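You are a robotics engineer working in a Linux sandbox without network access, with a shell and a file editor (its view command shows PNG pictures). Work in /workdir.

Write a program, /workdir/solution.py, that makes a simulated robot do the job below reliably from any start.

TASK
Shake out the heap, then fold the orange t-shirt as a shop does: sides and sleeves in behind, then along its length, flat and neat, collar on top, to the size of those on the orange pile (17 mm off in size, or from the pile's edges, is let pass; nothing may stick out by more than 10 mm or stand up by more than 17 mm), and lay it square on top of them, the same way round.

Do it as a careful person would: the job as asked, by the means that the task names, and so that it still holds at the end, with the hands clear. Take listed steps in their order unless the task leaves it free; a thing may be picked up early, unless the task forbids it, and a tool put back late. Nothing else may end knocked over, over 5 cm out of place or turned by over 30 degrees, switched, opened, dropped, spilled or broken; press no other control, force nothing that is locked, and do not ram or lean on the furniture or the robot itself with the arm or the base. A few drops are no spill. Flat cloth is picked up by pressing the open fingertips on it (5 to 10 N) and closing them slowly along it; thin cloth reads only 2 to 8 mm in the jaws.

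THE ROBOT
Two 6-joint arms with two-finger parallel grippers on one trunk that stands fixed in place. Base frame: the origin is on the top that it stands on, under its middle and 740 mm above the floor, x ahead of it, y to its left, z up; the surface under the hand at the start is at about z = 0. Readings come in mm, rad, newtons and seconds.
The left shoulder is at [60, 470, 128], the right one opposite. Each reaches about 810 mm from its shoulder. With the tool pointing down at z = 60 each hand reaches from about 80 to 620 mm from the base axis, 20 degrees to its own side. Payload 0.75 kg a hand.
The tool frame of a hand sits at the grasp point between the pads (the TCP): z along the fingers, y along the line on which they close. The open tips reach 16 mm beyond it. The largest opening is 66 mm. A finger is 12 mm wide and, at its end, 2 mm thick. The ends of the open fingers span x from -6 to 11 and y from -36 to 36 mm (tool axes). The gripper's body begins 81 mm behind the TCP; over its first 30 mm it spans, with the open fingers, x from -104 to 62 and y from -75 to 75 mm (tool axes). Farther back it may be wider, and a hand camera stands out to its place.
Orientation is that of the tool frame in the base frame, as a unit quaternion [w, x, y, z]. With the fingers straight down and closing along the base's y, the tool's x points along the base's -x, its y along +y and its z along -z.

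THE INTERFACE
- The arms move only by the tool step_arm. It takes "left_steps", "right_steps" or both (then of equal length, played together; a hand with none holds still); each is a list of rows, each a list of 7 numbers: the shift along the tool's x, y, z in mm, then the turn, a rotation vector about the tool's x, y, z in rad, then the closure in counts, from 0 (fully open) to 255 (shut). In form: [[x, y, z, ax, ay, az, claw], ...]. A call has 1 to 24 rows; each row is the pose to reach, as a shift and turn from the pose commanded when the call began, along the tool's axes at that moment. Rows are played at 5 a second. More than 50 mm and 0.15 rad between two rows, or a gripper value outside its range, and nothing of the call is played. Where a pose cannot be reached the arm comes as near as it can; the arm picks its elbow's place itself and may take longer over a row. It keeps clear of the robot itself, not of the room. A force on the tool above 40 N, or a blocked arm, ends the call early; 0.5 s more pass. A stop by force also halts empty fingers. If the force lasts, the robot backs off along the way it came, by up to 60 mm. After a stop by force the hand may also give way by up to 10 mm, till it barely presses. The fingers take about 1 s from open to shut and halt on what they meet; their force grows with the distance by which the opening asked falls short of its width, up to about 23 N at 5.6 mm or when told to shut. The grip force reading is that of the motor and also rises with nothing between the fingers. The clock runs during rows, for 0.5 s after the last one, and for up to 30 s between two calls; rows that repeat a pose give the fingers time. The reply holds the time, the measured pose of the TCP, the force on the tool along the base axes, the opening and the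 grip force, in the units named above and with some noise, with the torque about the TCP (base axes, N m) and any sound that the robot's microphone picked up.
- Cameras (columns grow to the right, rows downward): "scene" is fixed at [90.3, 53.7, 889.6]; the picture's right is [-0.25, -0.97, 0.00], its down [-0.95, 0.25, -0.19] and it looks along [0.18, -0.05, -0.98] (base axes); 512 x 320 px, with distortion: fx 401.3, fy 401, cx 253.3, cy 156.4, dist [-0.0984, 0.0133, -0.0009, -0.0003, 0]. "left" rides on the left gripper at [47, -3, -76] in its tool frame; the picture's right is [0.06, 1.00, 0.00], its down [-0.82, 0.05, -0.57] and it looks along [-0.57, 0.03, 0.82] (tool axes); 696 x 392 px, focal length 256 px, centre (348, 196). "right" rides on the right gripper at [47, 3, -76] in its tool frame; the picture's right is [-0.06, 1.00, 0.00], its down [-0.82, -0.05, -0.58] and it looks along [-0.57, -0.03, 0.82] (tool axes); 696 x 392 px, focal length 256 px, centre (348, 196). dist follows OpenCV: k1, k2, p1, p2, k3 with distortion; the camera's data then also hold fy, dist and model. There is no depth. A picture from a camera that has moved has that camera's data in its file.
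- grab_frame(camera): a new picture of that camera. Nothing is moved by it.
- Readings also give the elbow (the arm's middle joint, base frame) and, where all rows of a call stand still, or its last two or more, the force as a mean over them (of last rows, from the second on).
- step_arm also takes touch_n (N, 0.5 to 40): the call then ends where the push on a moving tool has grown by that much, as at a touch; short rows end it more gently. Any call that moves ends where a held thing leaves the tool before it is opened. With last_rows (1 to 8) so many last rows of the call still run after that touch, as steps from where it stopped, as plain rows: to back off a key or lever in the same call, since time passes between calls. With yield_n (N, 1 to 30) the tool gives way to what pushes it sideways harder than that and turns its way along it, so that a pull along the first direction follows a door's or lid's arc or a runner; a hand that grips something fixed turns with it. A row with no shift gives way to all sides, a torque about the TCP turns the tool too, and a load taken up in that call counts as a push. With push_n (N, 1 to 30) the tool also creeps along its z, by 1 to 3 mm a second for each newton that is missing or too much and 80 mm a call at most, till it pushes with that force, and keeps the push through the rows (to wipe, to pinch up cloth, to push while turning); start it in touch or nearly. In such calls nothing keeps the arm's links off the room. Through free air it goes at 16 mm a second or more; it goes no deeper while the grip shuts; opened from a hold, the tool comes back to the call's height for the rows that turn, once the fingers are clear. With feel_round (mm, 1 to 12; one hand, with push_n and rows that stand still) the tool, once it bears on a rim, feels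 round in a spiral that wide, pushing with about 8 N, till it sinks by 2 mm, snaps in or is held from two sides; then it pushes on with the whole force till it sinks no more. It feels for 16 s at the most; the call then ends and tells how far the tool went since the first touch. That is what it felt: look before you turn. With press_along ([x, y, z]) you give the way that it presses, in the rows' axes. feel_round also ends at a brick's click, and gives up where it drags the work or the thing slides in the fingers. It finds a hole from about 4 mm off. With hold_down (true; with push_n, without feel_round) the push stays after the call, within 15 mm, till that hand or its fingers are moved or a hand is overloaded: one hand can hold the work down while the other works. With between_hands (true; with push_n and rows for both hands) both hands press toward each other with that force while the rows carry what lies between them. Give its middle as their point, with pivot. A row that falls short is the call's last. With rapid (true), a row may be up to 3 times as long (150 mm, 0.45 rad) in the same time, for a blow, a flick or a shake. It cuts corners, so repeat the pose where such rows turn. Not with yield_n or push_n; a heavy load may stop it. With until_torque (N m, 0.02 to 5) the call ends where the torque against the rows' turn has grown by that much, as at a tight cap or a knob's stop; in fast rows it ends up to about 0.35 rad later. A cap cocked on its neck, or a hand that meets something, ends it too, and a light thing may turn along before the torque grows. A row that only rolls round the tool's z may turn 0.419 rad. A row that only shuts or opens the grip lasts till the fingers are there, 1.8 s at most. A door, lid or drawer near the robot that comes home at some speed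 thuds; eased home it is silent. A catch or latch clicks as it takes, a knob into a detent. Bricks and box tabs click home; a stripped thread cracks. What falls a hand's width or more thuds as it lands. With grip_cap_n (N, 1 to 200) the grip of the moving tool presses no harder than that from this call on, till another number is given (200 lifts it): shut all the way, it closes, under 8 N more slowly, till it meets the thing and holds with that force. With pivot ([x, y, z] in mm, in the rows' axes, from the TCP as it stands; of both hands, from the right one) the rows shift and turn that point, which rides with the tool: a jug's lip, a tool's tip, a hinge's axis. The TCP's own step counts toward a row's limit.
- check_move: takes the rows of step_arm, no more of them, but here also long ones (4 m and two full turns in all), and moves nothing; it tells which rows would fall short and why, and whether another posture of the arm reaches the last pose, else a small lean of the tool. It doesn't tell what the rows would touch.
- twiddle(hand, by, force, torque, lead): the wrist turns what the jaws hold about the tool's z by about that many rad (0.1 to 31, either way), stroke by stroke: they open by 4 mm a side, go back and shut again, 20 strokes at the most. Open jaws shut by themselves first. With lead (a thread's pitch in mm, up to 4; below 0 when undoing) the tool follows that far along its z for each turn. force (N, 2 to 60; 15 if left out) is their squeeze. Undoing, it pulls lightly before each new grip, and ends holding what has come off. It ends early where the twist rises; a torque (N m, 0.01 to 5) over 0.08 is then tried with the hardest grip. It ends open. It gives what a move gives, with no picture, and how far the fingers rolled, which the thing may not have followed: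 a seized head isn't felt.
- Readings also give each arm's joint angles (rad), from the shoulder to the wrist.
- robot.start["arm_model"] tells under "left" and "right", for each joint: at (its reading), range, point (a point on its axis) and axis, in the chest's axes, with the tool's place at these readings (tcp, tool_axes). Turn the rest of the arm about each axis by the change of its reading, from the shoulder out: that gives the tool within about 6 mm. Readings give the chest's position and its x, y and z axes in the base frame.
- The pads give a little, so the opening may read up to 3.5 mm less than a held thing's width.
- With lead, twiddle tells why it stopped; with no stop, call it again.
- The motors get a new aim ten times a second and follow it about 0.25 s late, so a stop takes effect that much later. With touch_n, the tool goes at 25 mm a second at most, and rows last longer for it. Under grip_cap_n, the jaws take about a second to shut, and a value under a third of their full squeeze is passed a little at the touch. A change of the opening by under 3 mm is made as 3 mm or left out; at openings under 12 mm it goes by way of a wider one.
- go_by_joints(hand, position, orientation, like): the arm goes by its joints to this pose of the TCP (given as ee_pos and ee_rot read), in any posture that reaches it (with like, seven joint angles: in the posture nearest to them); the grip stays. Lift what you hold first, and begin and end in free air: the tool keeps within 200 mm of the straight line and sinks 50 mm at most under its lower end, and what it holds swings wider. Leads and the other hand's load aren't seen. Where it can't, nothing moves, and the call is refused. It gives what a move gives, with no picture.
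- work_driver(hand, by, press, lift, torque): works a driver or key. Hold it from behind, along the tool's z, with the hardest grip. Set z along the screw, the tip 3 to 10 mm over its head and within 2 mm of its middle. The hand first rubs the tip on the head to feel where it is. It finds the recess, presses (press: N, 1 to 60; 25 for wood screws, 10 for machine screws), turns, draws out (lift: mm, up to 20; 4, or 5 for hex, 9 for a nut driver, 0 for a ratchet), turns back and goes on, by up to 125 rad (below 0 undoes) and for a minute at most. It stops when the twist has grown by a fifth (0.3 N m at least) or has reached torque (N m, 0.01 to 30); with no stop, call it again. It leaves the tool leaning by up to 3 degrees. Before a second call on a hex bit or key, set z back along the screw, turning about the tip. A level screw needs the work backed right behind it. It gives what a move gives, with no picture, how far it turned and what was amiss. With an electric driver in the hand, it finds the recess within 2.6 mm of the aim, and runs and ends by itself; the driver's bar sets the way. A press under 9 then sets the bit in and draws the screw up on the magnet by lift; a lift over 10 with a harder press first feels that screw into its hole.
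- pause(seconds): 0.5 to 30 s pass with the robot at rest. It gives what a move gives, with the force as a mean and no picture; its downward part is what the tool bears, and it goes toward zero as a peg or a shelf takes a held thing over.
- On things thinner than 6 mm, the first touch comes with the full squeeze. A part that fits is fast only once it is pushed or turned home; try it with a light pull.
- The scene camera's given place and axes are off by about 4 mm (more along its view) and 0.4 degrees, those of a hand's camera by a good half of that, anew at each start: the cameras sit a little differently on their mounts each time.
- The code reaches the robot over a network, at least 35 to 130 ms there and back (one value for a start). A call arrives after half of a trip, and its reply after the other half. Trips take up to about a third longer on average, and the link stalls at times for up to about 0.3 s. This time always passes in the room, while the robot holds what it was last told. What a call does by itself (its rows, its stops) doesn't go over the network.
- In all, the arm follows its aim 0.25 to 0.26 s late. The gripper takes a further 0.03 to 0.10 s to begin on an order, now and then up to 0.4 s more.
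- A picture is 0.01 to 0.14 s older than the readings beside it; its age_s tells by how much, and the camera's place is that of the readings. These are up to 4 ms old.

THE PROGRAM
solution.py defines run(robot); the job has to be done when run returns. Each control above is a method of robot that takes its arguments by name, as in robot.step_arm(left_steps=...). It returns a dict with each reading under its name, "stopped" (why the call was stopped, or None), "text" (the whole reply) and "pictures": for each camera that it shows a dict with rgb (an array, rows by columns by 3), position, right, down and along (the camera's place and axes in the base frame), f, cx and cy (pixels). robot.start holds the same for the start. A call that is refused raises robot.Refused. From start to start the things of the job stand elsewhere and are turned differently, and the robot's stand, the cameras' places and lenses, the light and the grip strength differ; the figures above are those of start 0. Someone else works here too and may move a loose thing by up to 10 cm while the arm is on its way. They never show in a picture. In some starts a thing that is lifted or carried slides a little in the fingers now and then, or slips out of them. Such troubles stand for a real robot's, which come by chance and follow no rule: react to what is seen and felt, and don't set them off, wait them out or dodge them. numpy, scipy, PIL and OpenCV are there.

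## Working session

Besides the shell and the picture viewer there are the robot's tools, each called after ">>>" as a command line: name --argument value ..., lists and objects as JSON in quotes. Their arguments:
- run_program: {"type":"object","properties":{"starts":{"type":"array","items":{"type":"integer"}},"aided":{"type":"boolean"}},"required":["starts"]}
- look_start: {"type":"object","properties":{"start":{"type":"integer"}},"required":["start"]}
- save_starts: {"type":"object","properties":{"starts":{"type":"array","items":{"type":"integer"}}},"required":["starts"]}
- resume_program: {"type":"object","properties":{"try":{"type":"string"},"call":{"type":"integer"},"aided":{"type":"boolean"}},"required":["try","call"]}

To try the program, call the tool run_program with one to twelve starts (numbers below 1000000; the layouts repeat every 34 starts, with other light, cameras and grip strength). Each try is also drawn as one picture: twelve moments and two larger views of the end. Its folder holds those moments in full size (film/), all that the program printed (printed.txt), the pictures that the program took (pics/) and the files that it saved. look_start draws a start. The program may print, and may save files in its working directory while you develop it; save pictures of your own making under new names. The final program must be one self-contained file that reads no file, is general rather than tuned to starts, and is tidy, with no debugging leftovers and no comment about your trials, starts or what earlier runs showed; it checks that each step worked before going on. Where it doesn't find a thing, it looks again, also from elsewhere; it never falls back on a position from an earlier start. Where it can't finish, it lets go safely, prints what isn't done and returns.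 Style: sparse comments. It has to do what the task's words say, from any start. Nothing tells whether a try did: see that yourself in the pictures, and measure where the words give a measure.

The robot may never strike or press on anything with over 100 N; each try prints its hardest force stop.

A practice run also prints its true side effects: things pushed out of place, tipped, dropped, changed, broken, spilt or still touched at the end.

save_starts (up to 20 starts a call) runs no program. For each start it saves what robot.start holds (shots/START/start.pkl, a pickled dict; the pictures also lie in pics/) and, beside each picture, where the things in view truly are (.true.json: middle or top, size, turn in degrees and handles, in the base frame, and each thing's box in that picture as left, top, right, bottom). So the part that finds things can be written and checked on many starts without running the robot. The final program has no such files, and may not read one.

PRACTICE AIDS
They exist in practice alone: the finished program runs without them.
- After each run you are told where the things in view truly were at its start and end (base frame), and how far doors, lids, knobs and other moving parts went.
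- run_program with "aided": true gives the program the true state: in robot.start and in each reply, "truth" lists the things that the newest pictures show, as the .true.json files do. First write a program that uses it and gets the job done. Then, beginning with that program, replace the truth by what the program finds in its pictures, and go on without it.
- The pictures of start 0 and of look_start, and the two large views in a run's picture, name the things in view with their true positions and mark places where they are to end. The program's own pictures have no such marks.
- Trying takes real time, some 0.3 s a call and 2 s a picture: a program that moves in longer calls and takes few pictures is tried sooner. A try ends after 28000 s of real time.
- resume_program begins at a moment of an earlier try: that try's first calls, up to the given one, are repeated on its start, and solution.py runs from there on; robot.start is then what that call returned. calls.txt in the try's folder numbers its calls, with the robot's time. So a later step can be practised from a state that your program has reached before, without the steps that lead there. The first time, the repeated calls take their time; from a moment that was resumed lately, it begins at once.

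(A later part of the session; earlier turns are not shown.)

```bash
cd /workdir && ls && cp -r g src/g_batch7 2>/dev/null; wc -l g/* && cat g/a_core.py g/b_see.py
```

```text
g
pics
runs
shots
solution.py
src
start0
tools
view
  220 g/a_core.py
  161 g/b_see.py
  145 g/c_find.py
  147 g/d_plan.py
  173 g/e_hands.py
  503 g/f_job.py
   72 g/z_debug.py
    0 g/z_variants.txt
 1421 total
"""Shakes out a t-shirt, folds it as a shop does and lays it on the pile. Lengths in mm, angles in rad."""
import contextlib
import itertools
import math
import re

import cv2
import numpy as np
from scipy.spatial.transform import Rotation

HANDS = ("left", "right")
SIDE = {"left": 1, "right": -1}
SHOULDER = {"left": np.array([60.0, 470.0, 128.0]), "right": np.array([60.0, -470.0, 128.0])}
MAST_TOP = np.array([-140.0, 0.0, 680.0])
X, Y = np.eye(2)
DOWN = np.diag([-1.0, 1.0, -1.0])
OPEN, SHUT = 0, 255
TIP = 16.0
EYE = np.array([47.0, 0.0, -92.0])
# The gripper and wrist as balls, in tool axes from the fingertips.
BALLS = np.array([(0, 57, -112), (0, -57, -112), (-80, 0, -120), (-80, 0, -152), (40, 0, -100), (0, 0, -120), (0, 0, -170), (0, 0, -216)], float)
RADII = np.array([24, 24, 29, 30, 24, 40, 40, 42], float)

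# Landmarks of the flat shirt as (from the hem, from the centre line).
HEM, ARMPIT, CUFF_LOW, CUFF, SEAM, COLLAR, NAPE = np.array(
    [(0, 154), (250, 150), (238, 180), (305, 232), (385, 150), (430, 58), (414, 0)], float)
# Length and width of a folded shirt, of the pile's outline without the collar's points, and of the board under it.
FOLDED, PILE, BOARD = np.array([(229, 189), (212, 178), (280, 230)], float)
PILE_TOP = 50.0
# The size folded to, and how far from the fold a folded shirt turns when it is towed by that.
LENGTH, WIDTH, AXLE = 226.0, 182.0, 160.0


class Failed(Exception):
    pass


def vec(*a):
    return np.array(a, float)


def xyz(p, z):
    return vec(p[0], p[1], z)


def norm(v):
    return np.linalg.norm(v, axis=-1)


def unit(v):
    return v / max(norm(v), 1e-9)


def wrap(a):
    return (a + math.pi) % (2 * math.pi) - math.pi


def heading(a):
    return np.stack([np.cos(a), np.sin(a)], -1)


def angle_of(v):
    return np.arctan2(v[..., 1], v[..., 0])


def left_of(u):
    return np.stack([-u[..., 1], u[..., 0]], -1)


def turned(v, angle):
    return math.cos(angle) * v + math.sin(angle) * left_of(v)


def counts(width):
    return SHUT * (1 - width / 66)


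def spin(axes, *angles):
    angles = np.stack(np.broadcast_arrays(*angles), -1)
    return Rotation.from_euler(axes, angles.reshape(-1, len(axes))).as_matrix().reshape(*angles.shape[:-1], 3, 3)


def tool(yaw, pitch=0.0):
    """Tool axes facing `yaw`, jaws closing across it, the fingers swung forward by `pitch`."""
    return spin("ZY", yaw, -pitch) @ DOWN


def edge_tool(yaw, facing, lean, pitch=0.0):
    """Jaws closing along `yaw`, the fingers leaning that way; facing +1 faces to the right of it."""
    return spin("ZY", yaw, -lean) @ tool(-facing * math.pi / 2, pitch)


def swung(R, toward, angle):
    """The tool axes R with the fingers swung toward a level direction."""
    return Rotation.from_rotvec(angle * vec(toward[1], -toward[0], 0)).as_matrix() @ R


def turn_between(a, b):
    return Rotation.from_matrix(a.T @ b).as_rotvec()


class Frame:
    """Table axes: v points along `yaw`, u to the left of it."""

    def __init__(self, origin, yaw):
        self.origin, self.yaw = np.asarray(origin, float), yaw
        self.v = heading(yaw)
        self.u = left_of(self.v)

    def at(self, s, t):
        return self.origin + np.multiply.outer(s, self.u) + np.multiply.outer(t, self.v)

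    def of(self, p):
        return (p - self.origin) @ self.u, (p - self.origin) @ self.v

    def moved(self, s, t=0.0, turn=0.0):
        return Frame(self.origin + np.asarray(s)[..., None] * self.u + np.asarray(t)[..., None] * self.v, self.yaw + turn)

    def ways(self, ways):
        """Fingertips and tool axes given in this frame's axes, in the base's."""
        tips, R, cost = ways
        Q = spin("ZY", self.yaw, 0)[..., None, :, :]
        return (Q @ tips[..., None])[..., 0] + (self.origin @ np.eye(2, 3))[..., None, :], Q @ R, cost


class Pose:
    """Where the fingertips are, the tool's axes and the closure."""

    def __init__(self, tip, R, grip=SHUT):
        self.tip, self.R, self.grip = np.array(tip, float), np.array(R, float), grip

    def but(self, by=(0, 0, 0), grip=None):
        return Pose(self.tip + by, self.R, self.grip if grip is None else grip)

    def toward(self, other, t):
        R = self.R @ Rotation.from_rotvec(t * turn_between(self.R, other.R)).as_matrix()
        return Pose(self.tip + t * (other.tip - self.tip), R, self.grip + t * (other.grip - self.grip))

    @property
    def tcp(self):
        return self.tip - TIP * self.R[:, 2]


class Arms:
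    """Base-frame motion on top of step_arm. When mirrored, left and right swap in all that is read and sent."""

    def __init__(self, robot):
        self.robot, self.now = robot, robot.start
        self.flip, self.name = vec(1, 1, 1), {h: h for h in HANDS}
        self.cmd = {h: self.measured(h, OPEN if self.opening(h) > 30 else SHUT) for h in HANDS}

    def mirror(self):
        m = vec(1, -1, 1)
        other = dict(zip(HANDS, HANDS[::-1]))
        self.flip, self.name = self.flip * m, {h: self.name[other[h]] for h in HANDS}
        self.cmd = {other[h]: Pose(P.tip * m, P.R * np.outer(m, m), P.grip) for h, P in self.cmd.items()}

    def read(self, h, what):
        return np.array(self.now[f"{self.name[h]}_{what}"], float)

    def measured(self, h, grip=SHUT):
        R = Rotation.from_quat(np.roll(self.read(h, "ee_rot"), -1)).as_matrix() * np.outer(self.flip, self.flip)
        return Pose(self.read(h, "ee_pos") * self.flip + TIP * R[:, 2], R, grip)

    def tip(self, h):
        return self.measured(h).tip

    def force(self, h):
        return self.read(h, "force") * self.flip

    def opening(self, h):
        return float(self.read(h, "opening"))

    def picture(self, camera):
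        camera = self.name.get(camera, camera)
        cam = dict(self.robot.grab_frame(camera=camera)["pictures"][camera])
        return {**cam, **{k: np.array(cam[k], float) * self.flip for k in ("position", "right", "down", "along")}}

    def rows(self, legs, step, turn):
        """Cuts legs ({hand: Pose}, with an optional least row count "n") into rows."""
        hands = [h for h in HANDS if any(h in leg for leg in legs)]
        at, rows = {h: self.cmd[h] for h in hands}, []
        for leg in legs:
            to = {h: leg.get(h, at[h]) for h in hands}
            n = max([leg.get("n", 1)] + [math.ceil(max(
                norm(to[h].tcp - at[h].tcp) / step, norm(turn_between(at[h].R, to[h].R)) / turn) - 1e-6) for h in hands])
            rows += [{h: at[h].toward(to[h], (k + 1) / n) for h in hands} for k in range(n)]
            at = to
        return rows

    def go(self, *legs, **options):
        """Plays the legs; False if the arms were stopped or fell short."""
        step, turn = (135, 0.4) if options.get("rapid") else (44, 0.135)
        rows = [{h: within_reach(h, P) for h, P in row.items()} for row in self.rows(legs, step, turn)]
        rows = self.rows(rows, step + 4, turn + 0.01)
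        return all(self.play(rows[k:k + 24], **options) for k in range(0, len(rows), 24))

    def play(self, rows, **options):
        steps = {}
        for h in rows[0]:
            c = self.cmd[h]
            steps[self.name[h] + "_steps"] = [
                [*map(float, c.R.T @ (r[h].tcp - c.tcp) * self.flip),
                 *map(float, turn_between(c.R, r[h].R) * self.flip * self.flip[1]), int(round(r[h].grip))] for r in rows]
        way = options.get("press_along", vec(0, 0, 1))
        if "press_along" in options:
            options["press_along"] = [float(v) for v in way * self.flip]
        self.now = self.robot.step_arm(**steps, **options)
        stopped, text = self.now["stopped"], self.now["text"]
        short = [int(k) for k in re.findall(r"out of reach[^\n]*?row (\d+)", text)]
        for h in rows[0]:
            last = rows[min(short) - 1 if short else -1][h]
            if stopped or self.name[h] + " hand out of reach" in text:
                last = self.measured(h, last.grip)
            elif "push_n" in options:
                down = last.R @ way
                last = last.but(by=down * (self.tip(h)[2] - 9 - last.tip[2]) / down[2])
            self.cmd[h] = last
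        trace(self, rows, options)  # DEBUG
        return not (stopped or short)


def project(cam, P):
    P = P - cam["position"]
    z = np.maximum(P @ cam["along"], 1e-3)
    x, y = P @ cam["right"] / z, P @ cam["down"] / z
    if cam.get("dist") is not None:
        k1, k2, p1, p2, k3 = cam["dist"]
        r2 = np.minimum(x * x + y * y, 2.0)
        g = 1 + r2 * (k1 + r2 * (k2 + r2 * k3))
        x, y = x * g + 2 * p1 * x * y + p2 * (r2 + 2 * x * x), y * g + p1 * (r2 + 2 * y * y) + 2 * p2 * x * y
    return np.stack([cam["f"] * x + cam["cx"], cam.get("fy", cam["f"]) * y + cam["cy"]], -1)


def patch(centre, radius, res=2.0, yaw=0.0):
    """A square grid of table points; its first index runs along `yaw`, its second to the left of that."""
    k = np.arange(-radius, radius + res / 2, res)
    return centre + k[:, None, None] * heading(yaw) + k[None, :, None] * left_of(heading(yaw))


def depth_in(P, centre, yaw, size):
    """How far points lie inside a rectangle; negative outside it."""
    d = heading(yaw)
    a, b = size[0] / 2 - abs((P - centre) @ d), size[1] / 2 - abs((P - centre) @ left_of(d))
    return np.where((a < 0) & (b < 0), -np.hypot(a, b), np.minimum(a, b))


def climb(score, start, steps, rounds=5):
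    """Pattern search for the maximum of `score`."""
    x, best = np.array(start, float), score(np.array(start, float))
    for steps in np.multiply.outer(0.5 ** np.arange(rounds), np.diag(steps)):
        for _ in range(12):
            value, y = max(((score(x + s), x + s) for s in (*steps, *-steps)), key=lambda o: o[0])
            if value <= best:
                break
            best, x = value, y
    return x, best


class Picture:
    """A camera picture sorted into layers: +1 where orange (or blue), -1 where not, 0 where the robot hides it."""

    def __init__(self, cam):
        self.cam = cam
        rgb = cv2.GaussianBlur(cam["rgb"].astype(np.float32), (0, 0), 0.7) + 3
        warm, bright = np.log(rgb[..., 0] / rgb[..., 2]), rgb.max(-1)
        light = np.percentile(bright, 85)
        plain = (bright > 0.45 * light) & (warm > -0.25) & (warm < 0.5)
        warm -= np.median(warm[plain]) if plain.sum() > 500 else 0.1
        orange, blue = np.clip((warm - 0.45) / 0.25, -1, 1), np.clip((-warm - 0.25) / 0.12, -1, 1)
        dark = (bright < 0.36 * light) & (orange < 0.5) & ((blue < 0.5) | (bright < 0.2 * light))
        dark = cv2.dilate(cv2.morphologyEx(dark.astype(np.uint8), cv2.MORPH_OPEN, np.ones((3, 3))), np.ones((5, 5)))
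        seen = 1 - dark.astype(np.float32)
        self.layers = {"orange": orange * seen, "blue": blue * seen, "seen": seen, "light": np.log(rgb[..., 0])}

    def at(self, P, z, layer="orange"):
        uv = project(self.cam, np.concatenate([P, np.full(P.shape[:-1] + (1,), z)], -1)).clip(-9, 9999).astype(np.float32)
        uv = uv.reshape(-1, P.shape[-2] if P.ndim > 1 else 1, 2)
        return cv2.remap(self.layers[layer], uv, None, cv2.INTER_LINEAR).reshape(P.shape[:-1])

    def lifted(self, P, z, to):
        """Where the sight lines to points at height z pass the height `to`."""
        eye = self.cam["position"]
        return eye[:2] + (P - eye[:2]) * (eye[2] - to) / (eye[2] - z)


class Map:
    """Pictures read as one map of cloth that reaches from z - half to z + half: +1 on it, -1 off it, 0 where none shows it."""

    def __init__(self, pictures, z, half=0.0, pile=None):
        self.pictures, self.z, self.half, self.pile = list(pictures), z, half, pile

    def at(self, P, layer="orange"):
        found, unseen = np.zeros(P.shape[:-1], np.float32), np.ones(P.shape[:-1], bool)
        for picture in self.pictures:
            value, seen = picture.at(P, self.z, layer), picture.at(P, self.z, "seen") > 0.99
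            if self.half and layer == "orange":
                value = np.minimum(*(picture.at(P, self.z + k * self.half) for k in (-1, 1)))
            if self.pile and layer == "orange":
                size = (self.pile.origin, self.pile.yaw, PILE + 38)
                value[np.maximum(depth_in(P, *size), depth_in(picture.lifted(P, self.z, PILE_TOP), *size)) > 0] = -1
            found[unseen & seen] = value[unseen & seen]
            unseen &= ~seen
        return found

    def add(self, picture, centre):
        """Adds a hand's picture, its camera turned so that it agrees with the others round `centre`."""
        P, cam = patch(centre, 200, 5.0), picture.cam
        known = self.at(P)

        def agreement(turn):
            Q = Rotation.from_rotvec(turn).as_matrix()
            picture.cam = {**cam, **{k: Q @ cam[k] for k in ("right", "down", "along")}}
            return (picture.at(P, self.z) * known - abs(picture.at(P, self.z) * known)).sum() - 3e3 * turn @ turn

        agreement(climb(agreement, (0, 0, 0), (0.04, 0.04, 0.04))[0])
        self.pictures.append(picture)

    def shows(self, P):
        return self.at(P, "seen") > 0.5

    def rim(self, inside, out, far=120):
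        """Where the cloth ends on the way from `inside` along `out`; None if that is not seen."""
        s = self.at(inside + np.arange(0, far, 1.0)[:, None] * out)
        off = np.flatnonzero(np.convolve(s < -0.3, np.ones(6), "valid") == 6)
        on = np.flatnonzero(s[:off[0]] > 0.2) if len(off) else []
        if not len(on) or off[0] - on[-1] > 8:
            return None
        return inside + (on[-1] + off[0]) / 2 * out

    def edge(self, inside, out, half, far=120):
        """A straight piece of outline as (point, outward normal), sought across +-half; None if not seen."""
        along = left_of(out)
        found = [self.rim(inside + s * along, out, far) for s in np.linspace(-half, half, 21)]
        found = np.array([p - inside for p in found if p is not None]).reshape(-1, 2)
        if len(found) < 8:
            return None
        s, d = found @ along, found @ out
        i, j = np.triu_indices(len(s), 3)
        slope = np.median((d[j] - d[i]) / (s[j] - s[i]))
        return inside + np.median(d - slope * s) * out, unit(out - slope * along)

    def outline(self, centre, radius, res=1.5):
        """The outline of the largest piece of cloth round `centre`; None if there is none."""
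        mask = cv2.morphologyEx((self.at(patch(centre, radius, res)) > 0).astype(np.uint8), cv2.MORPH_OPEN, np.ones((3, 3)))
        largest = max(cv2.findContours(mask, cv2.RETR_EXTERNAL, cv2.CHAIN_APPROX_NONE)[0], key=cv2.contourArea, default=None)
        if largest is None or cv2.contourArea(largest) * res**2 < 2500:
            return None
        return largest[:, 0, ::-1] * res - radius + centre


def meet(a, b):
    return np.linalg.solve(np.array([a[1], b[1]]), [a[0] @ a[1], b[0] @ b[1]])


def shift_between(wide, close, centre, guess, reach=28, radius=70):
    """How far from its place in `wide` the outline round `centre` lies in `close`."""
    near = patch(centre, radius)
    known = (wide.at(near) * np.exp(-norm(near - centre) ** 2 / (2 * 36.0**2))).astype(np.float32)
    shifts, best = patch(vec(0, 0), reach), (-np.inf, guess)
    for yaw in (0, -0.05, 0.05, -0.1, 0.1):
        seen = close.at(patch(centre + guess, radius + reach, yaw=yaw))
        fit = cv2.matchTemplate(seen, known, cv2.TM_CCORR) - cv2.matchTemplate(abs(seen), abs(known), cv2.TM_CCORR)
        fit = fit / (abs(known).sum() + 1) - 5e-5 * norm(shifts) ** 2 - 0.6 * yaw**2
        k = np.unravel_index(fit.argmax(), fit.shape)
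        if fit[k] > best[0]:
            best = fit[k], guess + turned(shifts[k], yaw)
    return best[1]


def follow(before, after, F, guess):
    """Where the end of cloth at the origin of F has gone from one map to the next."""
    s, t = np.meshgrid(np.arange(-150, 40, 3.0), np.arange(-130, 131, 3.0))
    known = before.at(F.at(s, t))

    def score(x):
        both = known * after.at(guess.moved(x[0], x[1], x[2] / 100).at(s, t))
        return (both - abs(both)).sum() - 0.02 * (x * x) @ (1, 1, 30)

    x = climb(score, (0, 0, 0), (12, 12, 6))[0]
    return guess.moved(x[0], x[1], x[2] / 100)
```

```bash
cd /workdir && cat g/c_find.py g/d_plan.py
```

```text
def find_limit(picture):
    """How far ahead the table reaches and whether a wall stands there; None if that is not seen."""
    xs = np.arange(400, 800, 2.0)
    P = np.stack(np.meshgrid(xs, np.arange(-420, 420, 6.0), indexing="ij"), -1)
    bare = (picture.at(P, 0) < -0.99) & (picture.at(P, 0, "blue") < -0.5)
    slope = np.diff(picture.at(P, 0, "light"), axis=0)
    light = np.cumsum([np.median(s[m]) if m.sum() > 5 else 0 for s, m in zip(slope, bare[1:] & bare[:-1])])
    fallen = np.flatnonzero(light[:-18] - light[18:] > 0.15)
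    if not len(fallen):
        return None
    k = fallen[0] + 18
    low = k + np.argmin(light[k:k + 12])
    if light[k - 6] - light[k] > 0.12 and light[low:low + 12].max() - light[low] < 0.06:
        return xs[k], False
    return xs[low], True


def spot_pile(pictures):
    """A rough place for the pile, by the blue board under it; None if no board is in view."""
    P, T = patch(vec(200, 0), 700, 6.0), patch(vec(0, 0), 198, 6.0)
    view = Map(pictures, 15)
    orange, blue = view.at(P), view.at(P, "blue")
    bare = ((orange < 0) & (blue < 0)).astype(np.float32)
    if (blue > 0.5).sum() < 25:
        return None
    best = (0, None)
    for yaw in np.arange(0, math.pi, 0.13):
        board, shirts = (np.clip(depth_in(T, 0, yaw, size) / 6 + 0.5, 0, 1).astype(np.float32) for size in (BOARD, PILE))
        rim, middle, wrong = (cv2.matchTemplate(a, b, cv2.TM_CCORR) for a, b in (
            (blue.clip(0), 2 * board - 3 * shirts), (orange.clip(0), shirts), (bare, board)))
        fit = np.minimum(rim + 0.3 * middle, 4 * np.minimum(rim, middle)) - wrong
        k = np.unravel_index(fit.argmax(), fit.shape)
        if fit[k] > best[0]:
            best = fit[k], Frame(P[k[0] + 33, k[1] + 33], yaw)
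    return best[1]


def fit_pile(picture, guess, near=None, trust=1.0):
    """The pile's frame that best explains its silhouette, all round or close to one point, and the share of it seen."""
    P = patch(guess.origin, 200, 2.5) if near is None else patch(near, 110, 2.0)
    P = P[abs(depth_in(picture.lifted(P, 30, 30), guess.origin, guess.yaw, PILE)) < 60]
    weight = 1.0 if near is None else np.exp(-norm(P - near) ** 2 / (2 * 55.0**2))
    seen, levels = picture.at(P[None], 30)[0] * weight, [picture.lifted(P, 30, z) for z in (19, 41)]
    pivot = guess.origin if near is None else near

    def frame(x):
        return Frame(pivot + x[:2] + turned(guess.origin - pivot, x[2] / 100), guess.yaw + x[2] / 100)

    def score(x):
        F = frame(x)
        depth = np.maximum(*(depth_in(Q, F.origin, F.yaw, PILE - 36) for Q in levels)) + 18
        return seen @ np.clip(depth / 4, -1, 1) - 0.02 * trust * (x * x) @ (1, 1, 3)

    F = frame(climb(score, (0, 0, 0), (8, 8, 6))[0])
    rim = abs(depth_in(P, F.origin, F.yaw, PILE)) < 12
    return F, float((picture.at(P[None], 30, "seen")[0][rim] > 0.5).mean()) if rim.any() else 0.0


def toward_collar(picture, pile):
    """The pile's frame with v toward the collar, which is the end that shows dark lines."""
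    lines = []
    for F in (pile, Frame(pile.origin, wrap(pile.yaw + math.pi))):
        P = patch(F.at(0, 60), 36, 1.5, F.yaw)
        light = picture.at(P, PILE_TOP, "light")
        light = cv2.GaussianBlur(light, (0, 0), 1.5) - cv2.GaussianBlur(light, (0, 0), 5)
        cloth = cv2.erode(picture.at(P, PILE_TOP), np.ones((17, 17))) > 0.5
        lines.append((light[cloth].std() if cloth.mean() > 0.2 else 0.015, F))
    log("collar lines", [round(float(v), 4) for v, _ in lines])  # DEBUG
    return max(lines, key=lambda o: o[0])[1]


def farthest_ends(outline):
    hull = cv2.convexHull(outline.astype(np.float32))[:, 0].astype(float)
    i, j = np.unravel_index(norm(hull[:, None] - hull).argmax(), (len(hull),) * 2)
    return hull[i], hull[j]


def corner(view, tip, radius=32):
    """The middle of the cloth round a corner of its outline."""
    P = patch(tip, radius)
    P = P[(view.at(P) > 0) & (norm(P - tip) < radius)]
    return P.mean(0) if len(P) else tip


def fit_shirt(view, guess):
    """The frame (origin in the middle of the hem) that fits the shirt's far half, and how well, up to 1."""
    line = np.array([(0, 0), HEM, ARMPIT, CUFF_LOW, CUFF, SEAM, COLLAR])
    marks, signs = [], []
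    for a, b, weight in zip(line, line[1:], (0.7, 1, 0.3, 0.3, 0.5, 1)):
        along = a + np.arange(0, 1, 6 / norm(b - a))[:, None] * (b - a)
        for off in (-26, -14, -5, 5, 14, 26):
            marks.append(along + off * left_of(unit(b - a)))
            signs.append(np.full(len(along), -weight * np.sign(off)))
    marks, signs = np.concatenate(marks), np.concatenate(signs)
    middle = guess.at(200, 120)

    def frame(x):
        return Frame(middle + x[:2] + turned(guess.origin - middle, x[2] / 200), guess.yaw + x[2] / 200)

    def score(x):
        return view.at(frame(x).at(*marks.T)) @ signs / abs(signs).sum()

    starts = sorted(itertools.product(range(-100, 101, 25), range(-100, 101, 25), range(-120, 121, 30)), key=lambda x: -score(vec(*x)))
    x, fit = max((climb(score, x, (10, 10, 10), 4) for x in starts[:4]), key=lambda o: o[1])
    return frame(x), fit


def find_hem(view, outline):
    """The two corners of the hem and the way from it into the shirt; None unless it lies free."""
    hull, found = cv2.approxPolyDP(cv2.convexHull(outline.astype(np.float32)), 3, True)[:, 0].astype(float), []
    for a, b in itertools.permutations(hull, 2):
        F = Frame((a + b) / 2, angle_of(b - a))
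        if not 260 < norm(b - a) < 340 or F.of(outline)[0].min() < -40:
            continue
        hem = view.edge(F.at(45, 0), -F.u, 125, 80)
        sides = [view.edge(F.at(36, k * 110), k * F.v, 20, 80) for k in (-1, 1)]
        if hem and all(sides) and max(abs(side[1] @ hem[1]) for side in sides) < 0.5:
            corners = [meet(hem, side) for side in sides]
            gaps = [norm(outline - p).min() for p in (*corners, *np.linspace(*corners, 7))]
            found.append((max(gaps) + abs(norm(corners[0] - corners[1]) - 2 * HEM[1]) / 2, corners, -hem[1]))
    flaw, corners, inward = min(found, key=lambda o: o[0], default=(99, None, None))
    log("hem flaw", round(flaw))  # DEBUG
    return (corners, inward) if flaw < 36 else None


def collar_point(outline, F, t):
    """The point of the collar that stands out most, looked for about `t` from the frame's axis."""
    s, across = F.of(outline)
    return outline[np.argmax(np.where(abs(across - t) < 32, s + 0.05 * across, -1e9))]


def neckline(view, point, F):
    """How clearly the deep neckline of the shirt's front runs from the collar's far point."""
    best = 0.0
    for skew, depth in itertools.product((-0.15, 0, 0.15), (56, 64, 72)):
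        G = Frame(point, F.yaw + skew)
        r, a = np.meshgrid(np.linspace(0.65, 1.4, 26), np.linspace(0.4, 1.15, 16))
        P = G.at(-depth * r * np.sin(a), 56 * (r * np.cos(a) - 1))
        light = cv2.blur(view.at(P, "light"), (3, 3))
        for k in range(9, 16):
            dip = np.minimum(light[:, k - 7:k - 3].max(1), light[:, k + 4:k + 8].max(1)) - light[:, k]
            best = max(best, np.percentile(dip, 25))
    return best


def wrist_and_elbow(h, tip, R):
    """Where wrist and elbow are for a pose, and its margin to the arm's limits, roughly in mm."""
    w = tip - 216 * R[..., 2] - SHOULDER[h]
    d, r = norm(w), norm(w[..., :2])
    c = d.clip(50, 605)
    up = np.arctan2(w[..., 2], r) + np.arccos((306**2 + c * c - 300**2) / (2 * 306 * c))
    out, z = w * (1, 1, 0) / (r[..., None] + 1e-9), vec(0, 0, 1)
    elbow = 306 * (np.cos(up)[..., None] * out + np.sin(up)[..., None] * z)
    fore = (w * (c / d)[..., None] - elbow) / 300
    side = np.cross(z, out)
    along, across, over = ((a[..., None] * R).sum(-2) for a in (fore, side, np.cross(fore, side)))
    q2, q4 = math.pi / 2 - up - 0.196, np.arctan2(across[..., 2], -over[..., 2])
    q5, q6 = np.arccos(along[..., 2].clip(-1, 1)), np.arctan2(-along[..., 1], -along[..., 0])
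    slack = np.min([602 - d, d - 196, r - 45, 300 * (1.21 - q2), 200 * (2.16 - q5), 200 * (q5 - 0.25),
                    200 * (2.6 - abs(q4)), 200 * (2.9 - abs(q6)), elbow[..., 0] + 125, 125 - SIDE[h] * elbow[..., 1]], 0)
    return w + SHOULDER[h], elbow + SHOULDER[h], slack


def body(tip, R):
    return tip[..., None, :] + BALLS @ np.swapaxes(R, -1, -2)


def gap(a, b):
    """The room between two grippers, each given as (tips, axes)."""
    return (norm(body(*a)[..., None, :] - body(*b)[..., None, :, :]) - RADII[:, None] - RADII).min((-1, -2))


def short_of(margin, wanted=20):
    return (wanted - margin).clip(0) + 3 * (-margin).clip(0)


def leanings(tip, R, step=0.4, most=1.2, dislike=25):
    """Ways to be at a place, as (tips, axes, costs): R itself and R leant to any side."""
    w = patch(vec(0, 0), most, step).reshape(-1, 2)
    w = np.pad(w[norm(w) < most + 0.05], ((0, 0), (0, 1)))
    return np.broadcast_to(tip, w.shape), Rotation.from_rotvec(w).as_matrix() @ R, dislike * norm(w)


def within_reach(h, P):
    if wrist_and_elbow(h, P.tip, P.R)[2] > 3:
        return P
    tips, R, cost = leanings(P.tip, P.R, 0.05)
    return Pose(P.tip, R[np.argmin(cost + 5 * short_of(wrist_and_elbow(h, tips, R)[2], 4))], P.grip)


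class Site:
    """A place to grip, by a point of the cloth's edge and the way inward from it.

    With `facing` (+1 or -1) the outer finger goes under the edge; without, both fingers pinch `depth` inside it.
    A grip that reads less than `thick` has missed some layers."""

    def __init__(self, edge, inward, facing=0, pitch=0.0, depth=15, width=44, lean=0.15, z=0.0, skew=0.24, thick=1.2):
        self.edge, self.inward, self.facing, self.z = np.array(edge, float), inward, facing, z
        self.pitch, self.depth, self.width, self.lean, self.skew, self.thick = pitch, depth, width, lean, skew, thick

    def ways(self, skews=5, pitches=17):
        skew, pitch = (a.ravel() for a in np.meshgrid(np.linspace(-self.skew, self.skew, skews), np.linspace(-0.8, 0.8, pitches)))
        yaw, cost = angle_of(self.inward) + skew, 7 * abs(skew) / self.skew + 12 * abs(pitch - self.pitch)
        if not self.facing:
            return np.tile(xyz(self.edge + self.depth * self.inward, self.z), (len(yaw), 1)), tool(yaw, pitch), cost
        R = edge_tool(yaw, self.facing, self.lean, pitch)
        return xyz(self.edge - 9 * self.inward, self.z) + self.facing * self.width / 2 * R[..., 1], R, cost


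class Room:
    """What the hands and the shirt have to keep clear of."""

    def __init__(self):
        self.limit, self.wall, self.pile, self.top = 480.0, True, None, PILE_TOP

    def free(self, P, foot=100):
        """How far table points lie from the table's ends and from the robot's feet."""
        back = np.maximum(P[..., 0] + 40, 25 - self.off_board(P))
        return np.min([self.limit - P[..., 0], back, norm(P) - 48, *(norm(P - s[:2]) - foot for s in SHOULDER.values())], 0)

    def off_board(self, P):
        return -depth_in(P, self.pile.origin, self.pile.yaw, BOARD)

    def surface(self, P):
        """The height at which cloth lies that hangs down from the pile."""
        return PILE_TOP * np.clip(1 + depth_in(P, self.pile.origin, self.pile.yaw, FOLDED + 30) / 80, 0, 1)

    def margin(self, h, tip, R):
        wrist, elbow, slack = wrist_and_elbow(h, tip, R)
        arm = wrist[..., None, :] + (elbow - wrist)[..., None, :] * vec(0.2, 0.33, 0.6)[:, None]
        C = np.concatenate([body(tip, R), arm], -2)
        flat, z = C[..., :2], C[..., 2]
        up = unit(MAST_TOP)
        far = [z + 12, norm(C - (C @ up)[..., None] * up) - 22, np.hypot((norm(flat) - 45).clip(0), (z - 50).clip(0)),
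               *(np.hypot((norm(flat - s[:2]) - 68).clip(0), (z - 190).clip(0)) for s in SHOULDER.values())]
        if self.wall:
            far.append(self.limit - 5 - C[..., 0])
        if self.pile:
            beside = -depth_in(flat, self.pile.origin, self.pile.yaw, FOLDED)
            far.append(np.hypot(beside.clip(0), (z - self.top).clip(0)) + 6)
        foot = np.maximum(np.minimum(norm(tip[..., :2] - SHOULDER[h][:2]) - 112, norm(tip[..., :2]) - 55), tip[..., 2] - 90)
        before_mast = np.maximum(wrist[..., 0] + 20, SIDE[h] * tip[..., 1])
        return np.min([slack, foot, before_mast, (np.min(far, 0) - np.append(RADII, (70, 70, 36))).min(-1)], 0)

    def strain(self, ways, F=None, via=((0, 0, 40),)):
        """How badly each choice among the hands' ways suits, come to by `via`; F holds the frames they are given in."""
        costs = []
        for h, way in ways.items():
            tips, R, cost = F.ways(way) if F else way
            costs.append(cost + short_of(np.min([self.margin(h, tips + by, R) for by in ((0, 0, 0), *via)], 0)))
        if len(ways) == 1:
            return costs[0][..., None]
        a, b = ways.values()
        return costs[0][..., :, None] + costs[1][..., None, :] + short_of(gap((a[0][:, None], a[1][:, None]), b[:2]), 14)

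    def best(self, ways, **options):
        strain = self.strain(ways, **options)
        picks = np.unravel_index(strain.argmin(), strain.shape)
        log("    strain", round(strain.min()))  # DEBUG
        return {h: Pose(w[0][k], w[1][k]) for (h, w), k in zip(ways.items(), picks)}

    def aim(self, h, tip, R, grip=SHUT):
        """The pose with the fingertips at `tip`, leaning from R no more than reach and room demand."""
        tips, R, cost = leanings(tip, R, 0.1)
        return Pose(tip, R[np.argmin(cost + short_of(self.margin(h, tips, R)))], grip)

    def clear(self, h, P):
        """The pose, shifted and leant as little as keeps the arm clear."""
        by = np.array(list(itertools.product(range(-120, 121, 40), range(-120, 121, 40), (0, 60))))
        tips, R, cost = leanings(P.tip, P.R, 0.2, 0.8)
        cost = cost + 0.2 * norm(by)[:, None] + short_of(self.margin(h, tips + by[:, None], np.broadcast_to(R, (len(by), *R.shape))))
        i, j = np.unravel_index(cost.argmin(), cost.shape)
        return Pose(P.tip + by[i], R[j], P.grip)

    def apart(self, leg):
        """The leg, with the two grippers leant away from each other if they would meet."""
        if not all(h in leg for h in HANDS) or gap(*((leg[h].tip, leg[h].R) for h in HANDS)) > 5:
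            return leg
        poses = self.best({h: leanings(leg[h].tip, leg[h].R, 0.15, 0.6) for h in HANDS}, via=())
        return {**leg, **{h: P.but(grip=leg[h].grip) for h, P in poses.items()}}

    def place(self, cost, centre, yaw):
        """The frame round the preferred one that has the least cost."""
        best = vec(0, 0, 0)
        for span, n in (((200, 200, 0.6), (9, 9, 7)), ((36, 36, 0.14), (5, 5, 5))):
            x = best + np.stack(np.meshgrid(*map(np.linspace, np.negative(span), span, n)), -1).reshape(-1, 3)
            total = cost(Frame(centre + x[:, :2], yaw + x[:, 2])) + 0.08 * norm(x[:, :2]) + 30 * abs(x[:, 2])
            best = x[total.argmin()]
        log("    place", np.round(centre + best[:2]), round(yaw + best[2], 2), "cost", round(total.min()))  # DEBUG
        return Frame(centre + best[:2], yaw + best[2])
```

```bash
cd /workdir && cat g/e_hands.py g/z_debug.py
```

```text
def seen(found, what):
    if found is None:
        raise Failed(f"{what} is not to be seen")
    return found


class Hands(Arms):
    """Takes hold of cloth, carries it and lets it go."""

    def __init__(self, robot):
        super().__init__(robot)
        self.room, self.holding, self.laid = Room(), set(), False
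        self.aim = self.room.aim
        # Where each hand's readings put a point, less where the scene camera puts it.
        self.offset = {h: vec(0, 0) for h in HANDS}

    def move(self, *legs, **options):
        """Plays the legs; where an arm falls short, it goes on with those that follow."""
        legs = [self.room.apart(leg) for leg in legs]

        def distance(leg):
            return max(norm(self.tip(h) - leg[h].tip) for h in HANDS if h in leg)

        for attempt in range(3):
            arrived = self.go(*legs, **options)
            if any(self.opening(h) < 1.2 for h in self.holding):
                raise Failed("the shirt slipped out of a hand")
            if arrived or distance(legs[-1]) < 15:
                return
            if attempt and self.now["stopped"]:
                break
            legs = legs[np.argmin([distance(leg) for leg in legs]) + 1:] or legs[-1:]
        if distance(legs[-1]) > 30:
            raise Failed("an arm did not get where it should")

    def travel(self, poses, *then):
        """Goes through free air, each hand swinging round its shoulder and rolling the way that its wrist can."""
        n = 2 + int(max(norm(P.tip - self.cmd[h].tip) for h, P in poses.items()) / 90)
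        legs = [{} for _ in range(n - 1)]
        for h, P in poses.items():
            ends = []
            for Q in (self.cmd[h], P):
                out = (Q.tip - SHOULDER[h])[:2]
                yaw = angle_of(out) + wrap(math.atan2(-Q.R[1, 0] - Q.R[0, 1], Q.R[1, 1] - Q.R[0, 0]) - angle_of(out))
                ends.append((vec(angle_of(out), norm(out), yaw), Pose(Q.tip, spin("ZY", -yaw, 0) @ Q.R, Q.grip)))
            (a, A), (b, B) = ends
            for k, leg in enumerate(legs, 1):
                (bearing, radius, yaw), M = a + (b - a) * k / n, A.toward(B, k / n)
                z = max(M.tip[2], min(190, 100 + 50 * min(k, n - k))) if n > 4 else M.tip[2]
                leg[h] = self.room.clear(h, Pose(xyz(SHOULDER[h][:2] + radius * heading(bearing), z), spin("ZY", yaw, 0) @ M.R, P.grip))
        self.move(*legs, poses, *then)

    def park(self, hands=HANDS):
        poses = {h: Pose((300, 530 * SIDE[h], 250), tool(-0.9 * SIDE[h]), OPEN) for h in hands}
        poses = {h: P for h, P in poses.items() if norm(self.cmd[h].tip - P.tip) > 5}
        if poses:
            self.travel(poses)

    def settle(self, tips, tries=1):
        """Brings the fingertips as they are read to these places."""
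        for attempt in range(tries):
            if attempt and all(norm((p - self.tip(h))[:2]) < 4 for h, p in tips.items()):
                break
            poses = {h: self.aim(h, self.cmd[h].tip + np.clip(p - self.tip(h), -30, 30), self.cmd[h].R) for h, p in tips.items()}
            self.go({**self.room.apart(poses), "n": 2})

    def hover(self, poses, height=24):
        legs = [{h: P.but(by=(0, 0, z)) for h, P in poses.items()} for z in (height + 20, height)]
        if any(norm(self.cmd[h].tip - P.tip) > 90 for h, P in poses.items()):
            self.travel({h: self.aim(h, P.tip + (0, 0, 110), P.R, P.grip) for h, P in poses.items()}, *legs)
        else:
            self.move(*legs)
        # A press leaves the arm's aim at an unknown height, so take it anew from the readings.
        for h in poses:
            self.cmd[h] = self.cmd[h].but(by=(0, 0, self.tip(h)[2] - 3 - self.cmd[h].tip[2]))

    def locate(self, h, view, site, first):
        """Where the hand's own camera puts the site's edge point."""
        close = Map([Picture(self.picture(h))], view.z, view.half)
        if first:
            self.offset[h] = shift_between(view, close, site.edge, self.offset[h] / 2)
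        edge, n = site.edge + self.offset[h], site.inward
        rim = close.edge(edge + 22 * n, -n, 8, 60)
        log("    align", h, np.round(self.offset[h]), "rim", rim and round((rim[0] - edge) @ n, 1))  # DEBUG
        return rim[0] if rim and abs((rim[0] - edge) @ n) < (6 if first else 30) else edge

    def press_and_shut(self, poses, force):
        """Presses the open fingertips down at these poses and shuts them slowly along what they rest on."""
        options, above = {"push_n": force}, {}
        for h, P in poses.items():
            up = P.R[:, 2] / P.R[2, 2]
            if len(poses) == 1:
                up, options["press_along"] = vec(0, 0, 1), -self.cmd[h].R[2]
            above[h] = P.but(by=13 * up + xyz(np.clip(self.cmd[h].tip - self.tip(h), -6, 6), 0))
        legs = [{**above, "n": 2}, {**above, "n": 6}]
        for k in range(1, 10):
            t = min(k / 7, 1)
            legs.append({h: P.but(by=t * vec(0, 0, -33 * (1 - P.grip / SHUT) * abs(P.R[2, 1])) + 0.8 * (-1) ** k * P.R[:, 0],
                                  grip=P.grip + t * (SHUT - P.grip)) for h, P in above.items()})
        if not self.go(*legs, **options):
            self.go({**{h: self.cmd[h].but(grip=SHUT, by=(0, 0, -6)) for h in poses}, "n": 2})

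    def grab(self, view, sites, lift=30):
        """Grips at the sites and lifts. Gives, by hand, the edge point beside the tips and how far inside it they shut."""
        todo, grips = dict(sites), {}
        for attempt in range(3):
            poses = {h: P.but(grip=counts(todo[h].width)) for h, P in self.room.best({h: s.ways() for h, s in todo.items()}).items()}
            self.hover({h: P.but(by=xyz(self.offset[h], 0)) for h, P in poses.items()})
            edges = {h: self.locate(h, view, s, attempt == 0) if view else s.edge + self.offset[h] for h, s in todo.items()}
            self.press_and_shut({h: P.but(by=xyz(edges[h] - todo[h].edge, 0)) for h, P in poses.items()}, 5 + attempt)
            for h, s in todo.items():
                depth = (self.tip(h)[:2] - edges[h]) @ s.inward
                grips[h] = self.tip(h)[:2] - depth * s.inward, depth
            self.go({h: within_reach(h, Pose(xyz(self.cmd[h].tip, s.z + lift), self.cmd[h].R)) for h, s in todo.items()})
            for h in todo:  # DEBUG
                self.picture(h)  # DEBUG
                log("GRIP", h, "op", self.opening(h), "in", round(grips[h][1]), "side", round((grips[h][0] - edges[h]) @ left_of(todo[h].inward)))  # DEBUG
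            self.holding |= {h for h, s in todo.items() if self.opening(h) >= (s.thick if attempt < 2 else 1.2)}
            todo = {h: s for h, s in todo.items() if h not in self.holding}
            if not todo:
                return grips
            for h, s in todo.items():
                s.width, s.depth, s.lean = min(s.width + 6, 64), s.depth + (12 if self.opening(h) >= 1.2 else 4), (0.3, 0.0, 0.0)[attempt]
            partly = [h for h in todo if self.opening(h) >= 1.2]
            if partly:
                self.move({h: self.cmd[h].but(by=(0, 0, 14 - lift)) for h in partly})
                self.release({h: -todo[h].inward for h in partly})
        raise Failed("the fingers did not get the cloth")

    def release(self, outward, width=32, back=32):
        """Opens the jaws, the lower finger staying where it is, and draws them out level."""
        self.holding -= set(outward)
        opened = {h: self.cmd[h].but(grip=counts(width), by=xyz(3 * d, 0) + 0.4 * width * self.cmd[h].R[2, 1] * self.cmd[h].R[:, 1])
                  for h, d in outward.items()}
        clear = {}
        for h, P in opened.items():
            tip = P.tip + xyz(back * outward[h], 10)
            if self.room.off_board(tip[:2]) < 22:
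                tip[2] = max(tip[2], np.interp(self.room.off_board(tip[:2]), (0, 22), (72, 35)))
            clear[h] = self.aim(h, tip, P.R, P.grip)
        self.go({**opened, "n": 2}, self.room.apart({**clear, "n": 3}))
        self.rise(outward)

    def rise(self, hands):
        up = {}
        for h in hands:
            P = self.cmd[h]
            out = (P.tip - SHOULDER[h])[:2]
            up[h] = self.aim(h, P.tip + xyz(unit(out) * np.interp(norm(out), (120, 170, 700, 770), (50, 0, 0, -60)), 90), P.R, P.grip)
        self.go(self.room.apart(up))

    def shake(self, *shifts):
        top = {h: self.cmd[h] for h in HANDS}
        self.move(*[{h: P.but(by=by) for h, P in top.items()} for by in (*shifts, (0, 0, 0), (0, 0, 0))], rapid=True)

    def span(self):
        return (self.tip("left") - self.tip("right")) * (1, 1, 0)

    def stretch(self, limit):
        """Draws the hands apart until they stay behind their aim as the cloth pulls; gives their distance."""
        apart, least = norm((self.cmd["left"].tip - self.cmd["right"].tip)[:2]), None
        while apart < limit - 1:
            step = min(50, limit - apart)
            self.move({h: self.cmd[h].but(by=SIDE[h] * step / 2 * unit(self.span())) for h in HANDS})
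            apart += step
            behind = apart - norm(self.span())
            log("    stretch", round(apart), round(behind))  # DEBUG
            least = min(behind, 18 if least is None else least)
            if behind > least + 20:
                return norm(self.span())
        return apart


import json
import time

T0 = time.time()
VAR = {"width": 56, "inset": 17, "open": 28, "free": 36, "cuff": 10, "sleeve": (26, 12), "roll": 26, "arc": 1.5, "high": 130, "climb": 1.0, "askew": 60, "rounds": 4, "cap": 175, "axle": 160.0, "hem": 12, "line": 0,
       "angle": math.pi / 2, "corner": 24, "bite": 56, "seam": 50, "loft": 0.8, "flip": 0.7, "apart": 4, "tuck": 0.6, "taut": 2, "land": 19}
VARIANTS = []
JOB = []


def log(*a):
    with open("log.txt", "a") as f:
        print(*a, file=f)


def tag(name):
    log("==", name, JOB[1])
    if name in ("heap", "dropped", "flat") and JOB[0].now["time"] > VAR["cap"]:
        raise TimeoutError


def snap(job, name, *cams):
    job.picture("scene")
    tag(name)
    for cam in cams:
        job.picture(cam)


def begin(robot, job):
    JOB[:] = job, 0
    picture = job.picture

    def counted(camera):
        JOB[1] += camera == "scene"
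        return picture(camera)
    job.picture = counted
    if VARIANTS:
        seed = int(np.asarray(robot.start["pictures"]["scene"]["position"]).dot([7, 13, 29]))
        VAR.update(VARIANTS[IDS.get(seed, seed) % len(VARIANTS)])
    globals()["AXLE"] = VAR["axle"]
    log("VAR", VAR)


def trace(arms, rows, options):
    n = arms.now
    s = f"[t={n['time']:.1f} r={time.time()-T0:.0f}] {len(rows)}r {[k for k in options] or ''}"
    for h in rows[0]:
        w = rows[-1][h].tip
        s += f" | {h[0]} {np.round(w).astype(int).tolist()} e{np.round(arms.tip(h)-w).astype(int).tolist()} op {arms.opening(h)} F{np.round(arms.force(h)).astype(int).tolist()}"
    log(s.replace(", ", ","))
    at = [{h: r.get(h, arms.cmd[h]) for h in HANDS} for r in rows]
    P = {h: (np.array([r[h].tip for r in at]), np.array([r[h].R for r in at])) for h in HANDS}
    m = {h: arms.room.margin(h, *P[h]) for h in rows[0]}
    m["gap"] = gap(*P.values())
    for k, v in m.items():
        if v.min() < 2:
            log("    TIGHT", k, round(v.min()), "row", v.argmin(), [at[v.argmin()][h].tip.round().tolist() for h in HANDS if k in (h, "gap")])
    for line in n["text"].split("\n"):
        if line and not line.startswith(("left_", "right_", "time", "chest", "left joints", "right joints")):
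            log("    !", line)
    for t in n.get("truth") or []:
        if t["name"] == "orange t-shirt":
            log("    truth", str((np.array(t["own_corners"] + [t["neck"]]) * arms.flip).astype(int).tolist()).replace(" ", ""), "open", t["lies_open"], "top", t["top_z"])
    rec = {k: v for k, v in n.items() if k not in ("pictures", "text")}
    rec["cmd"] = {h: [arms.cmd[h].tip.tolist(), arms.cmd[h].R.tolist(), arms.cmd[h].grip] for h in HANDS}
    with open("data.jsonl", "a") as f:
        f.write(json.dumps(rec, default=lambda o: np.asarray(o).tolist()) + "\n")


IDS = {}
```

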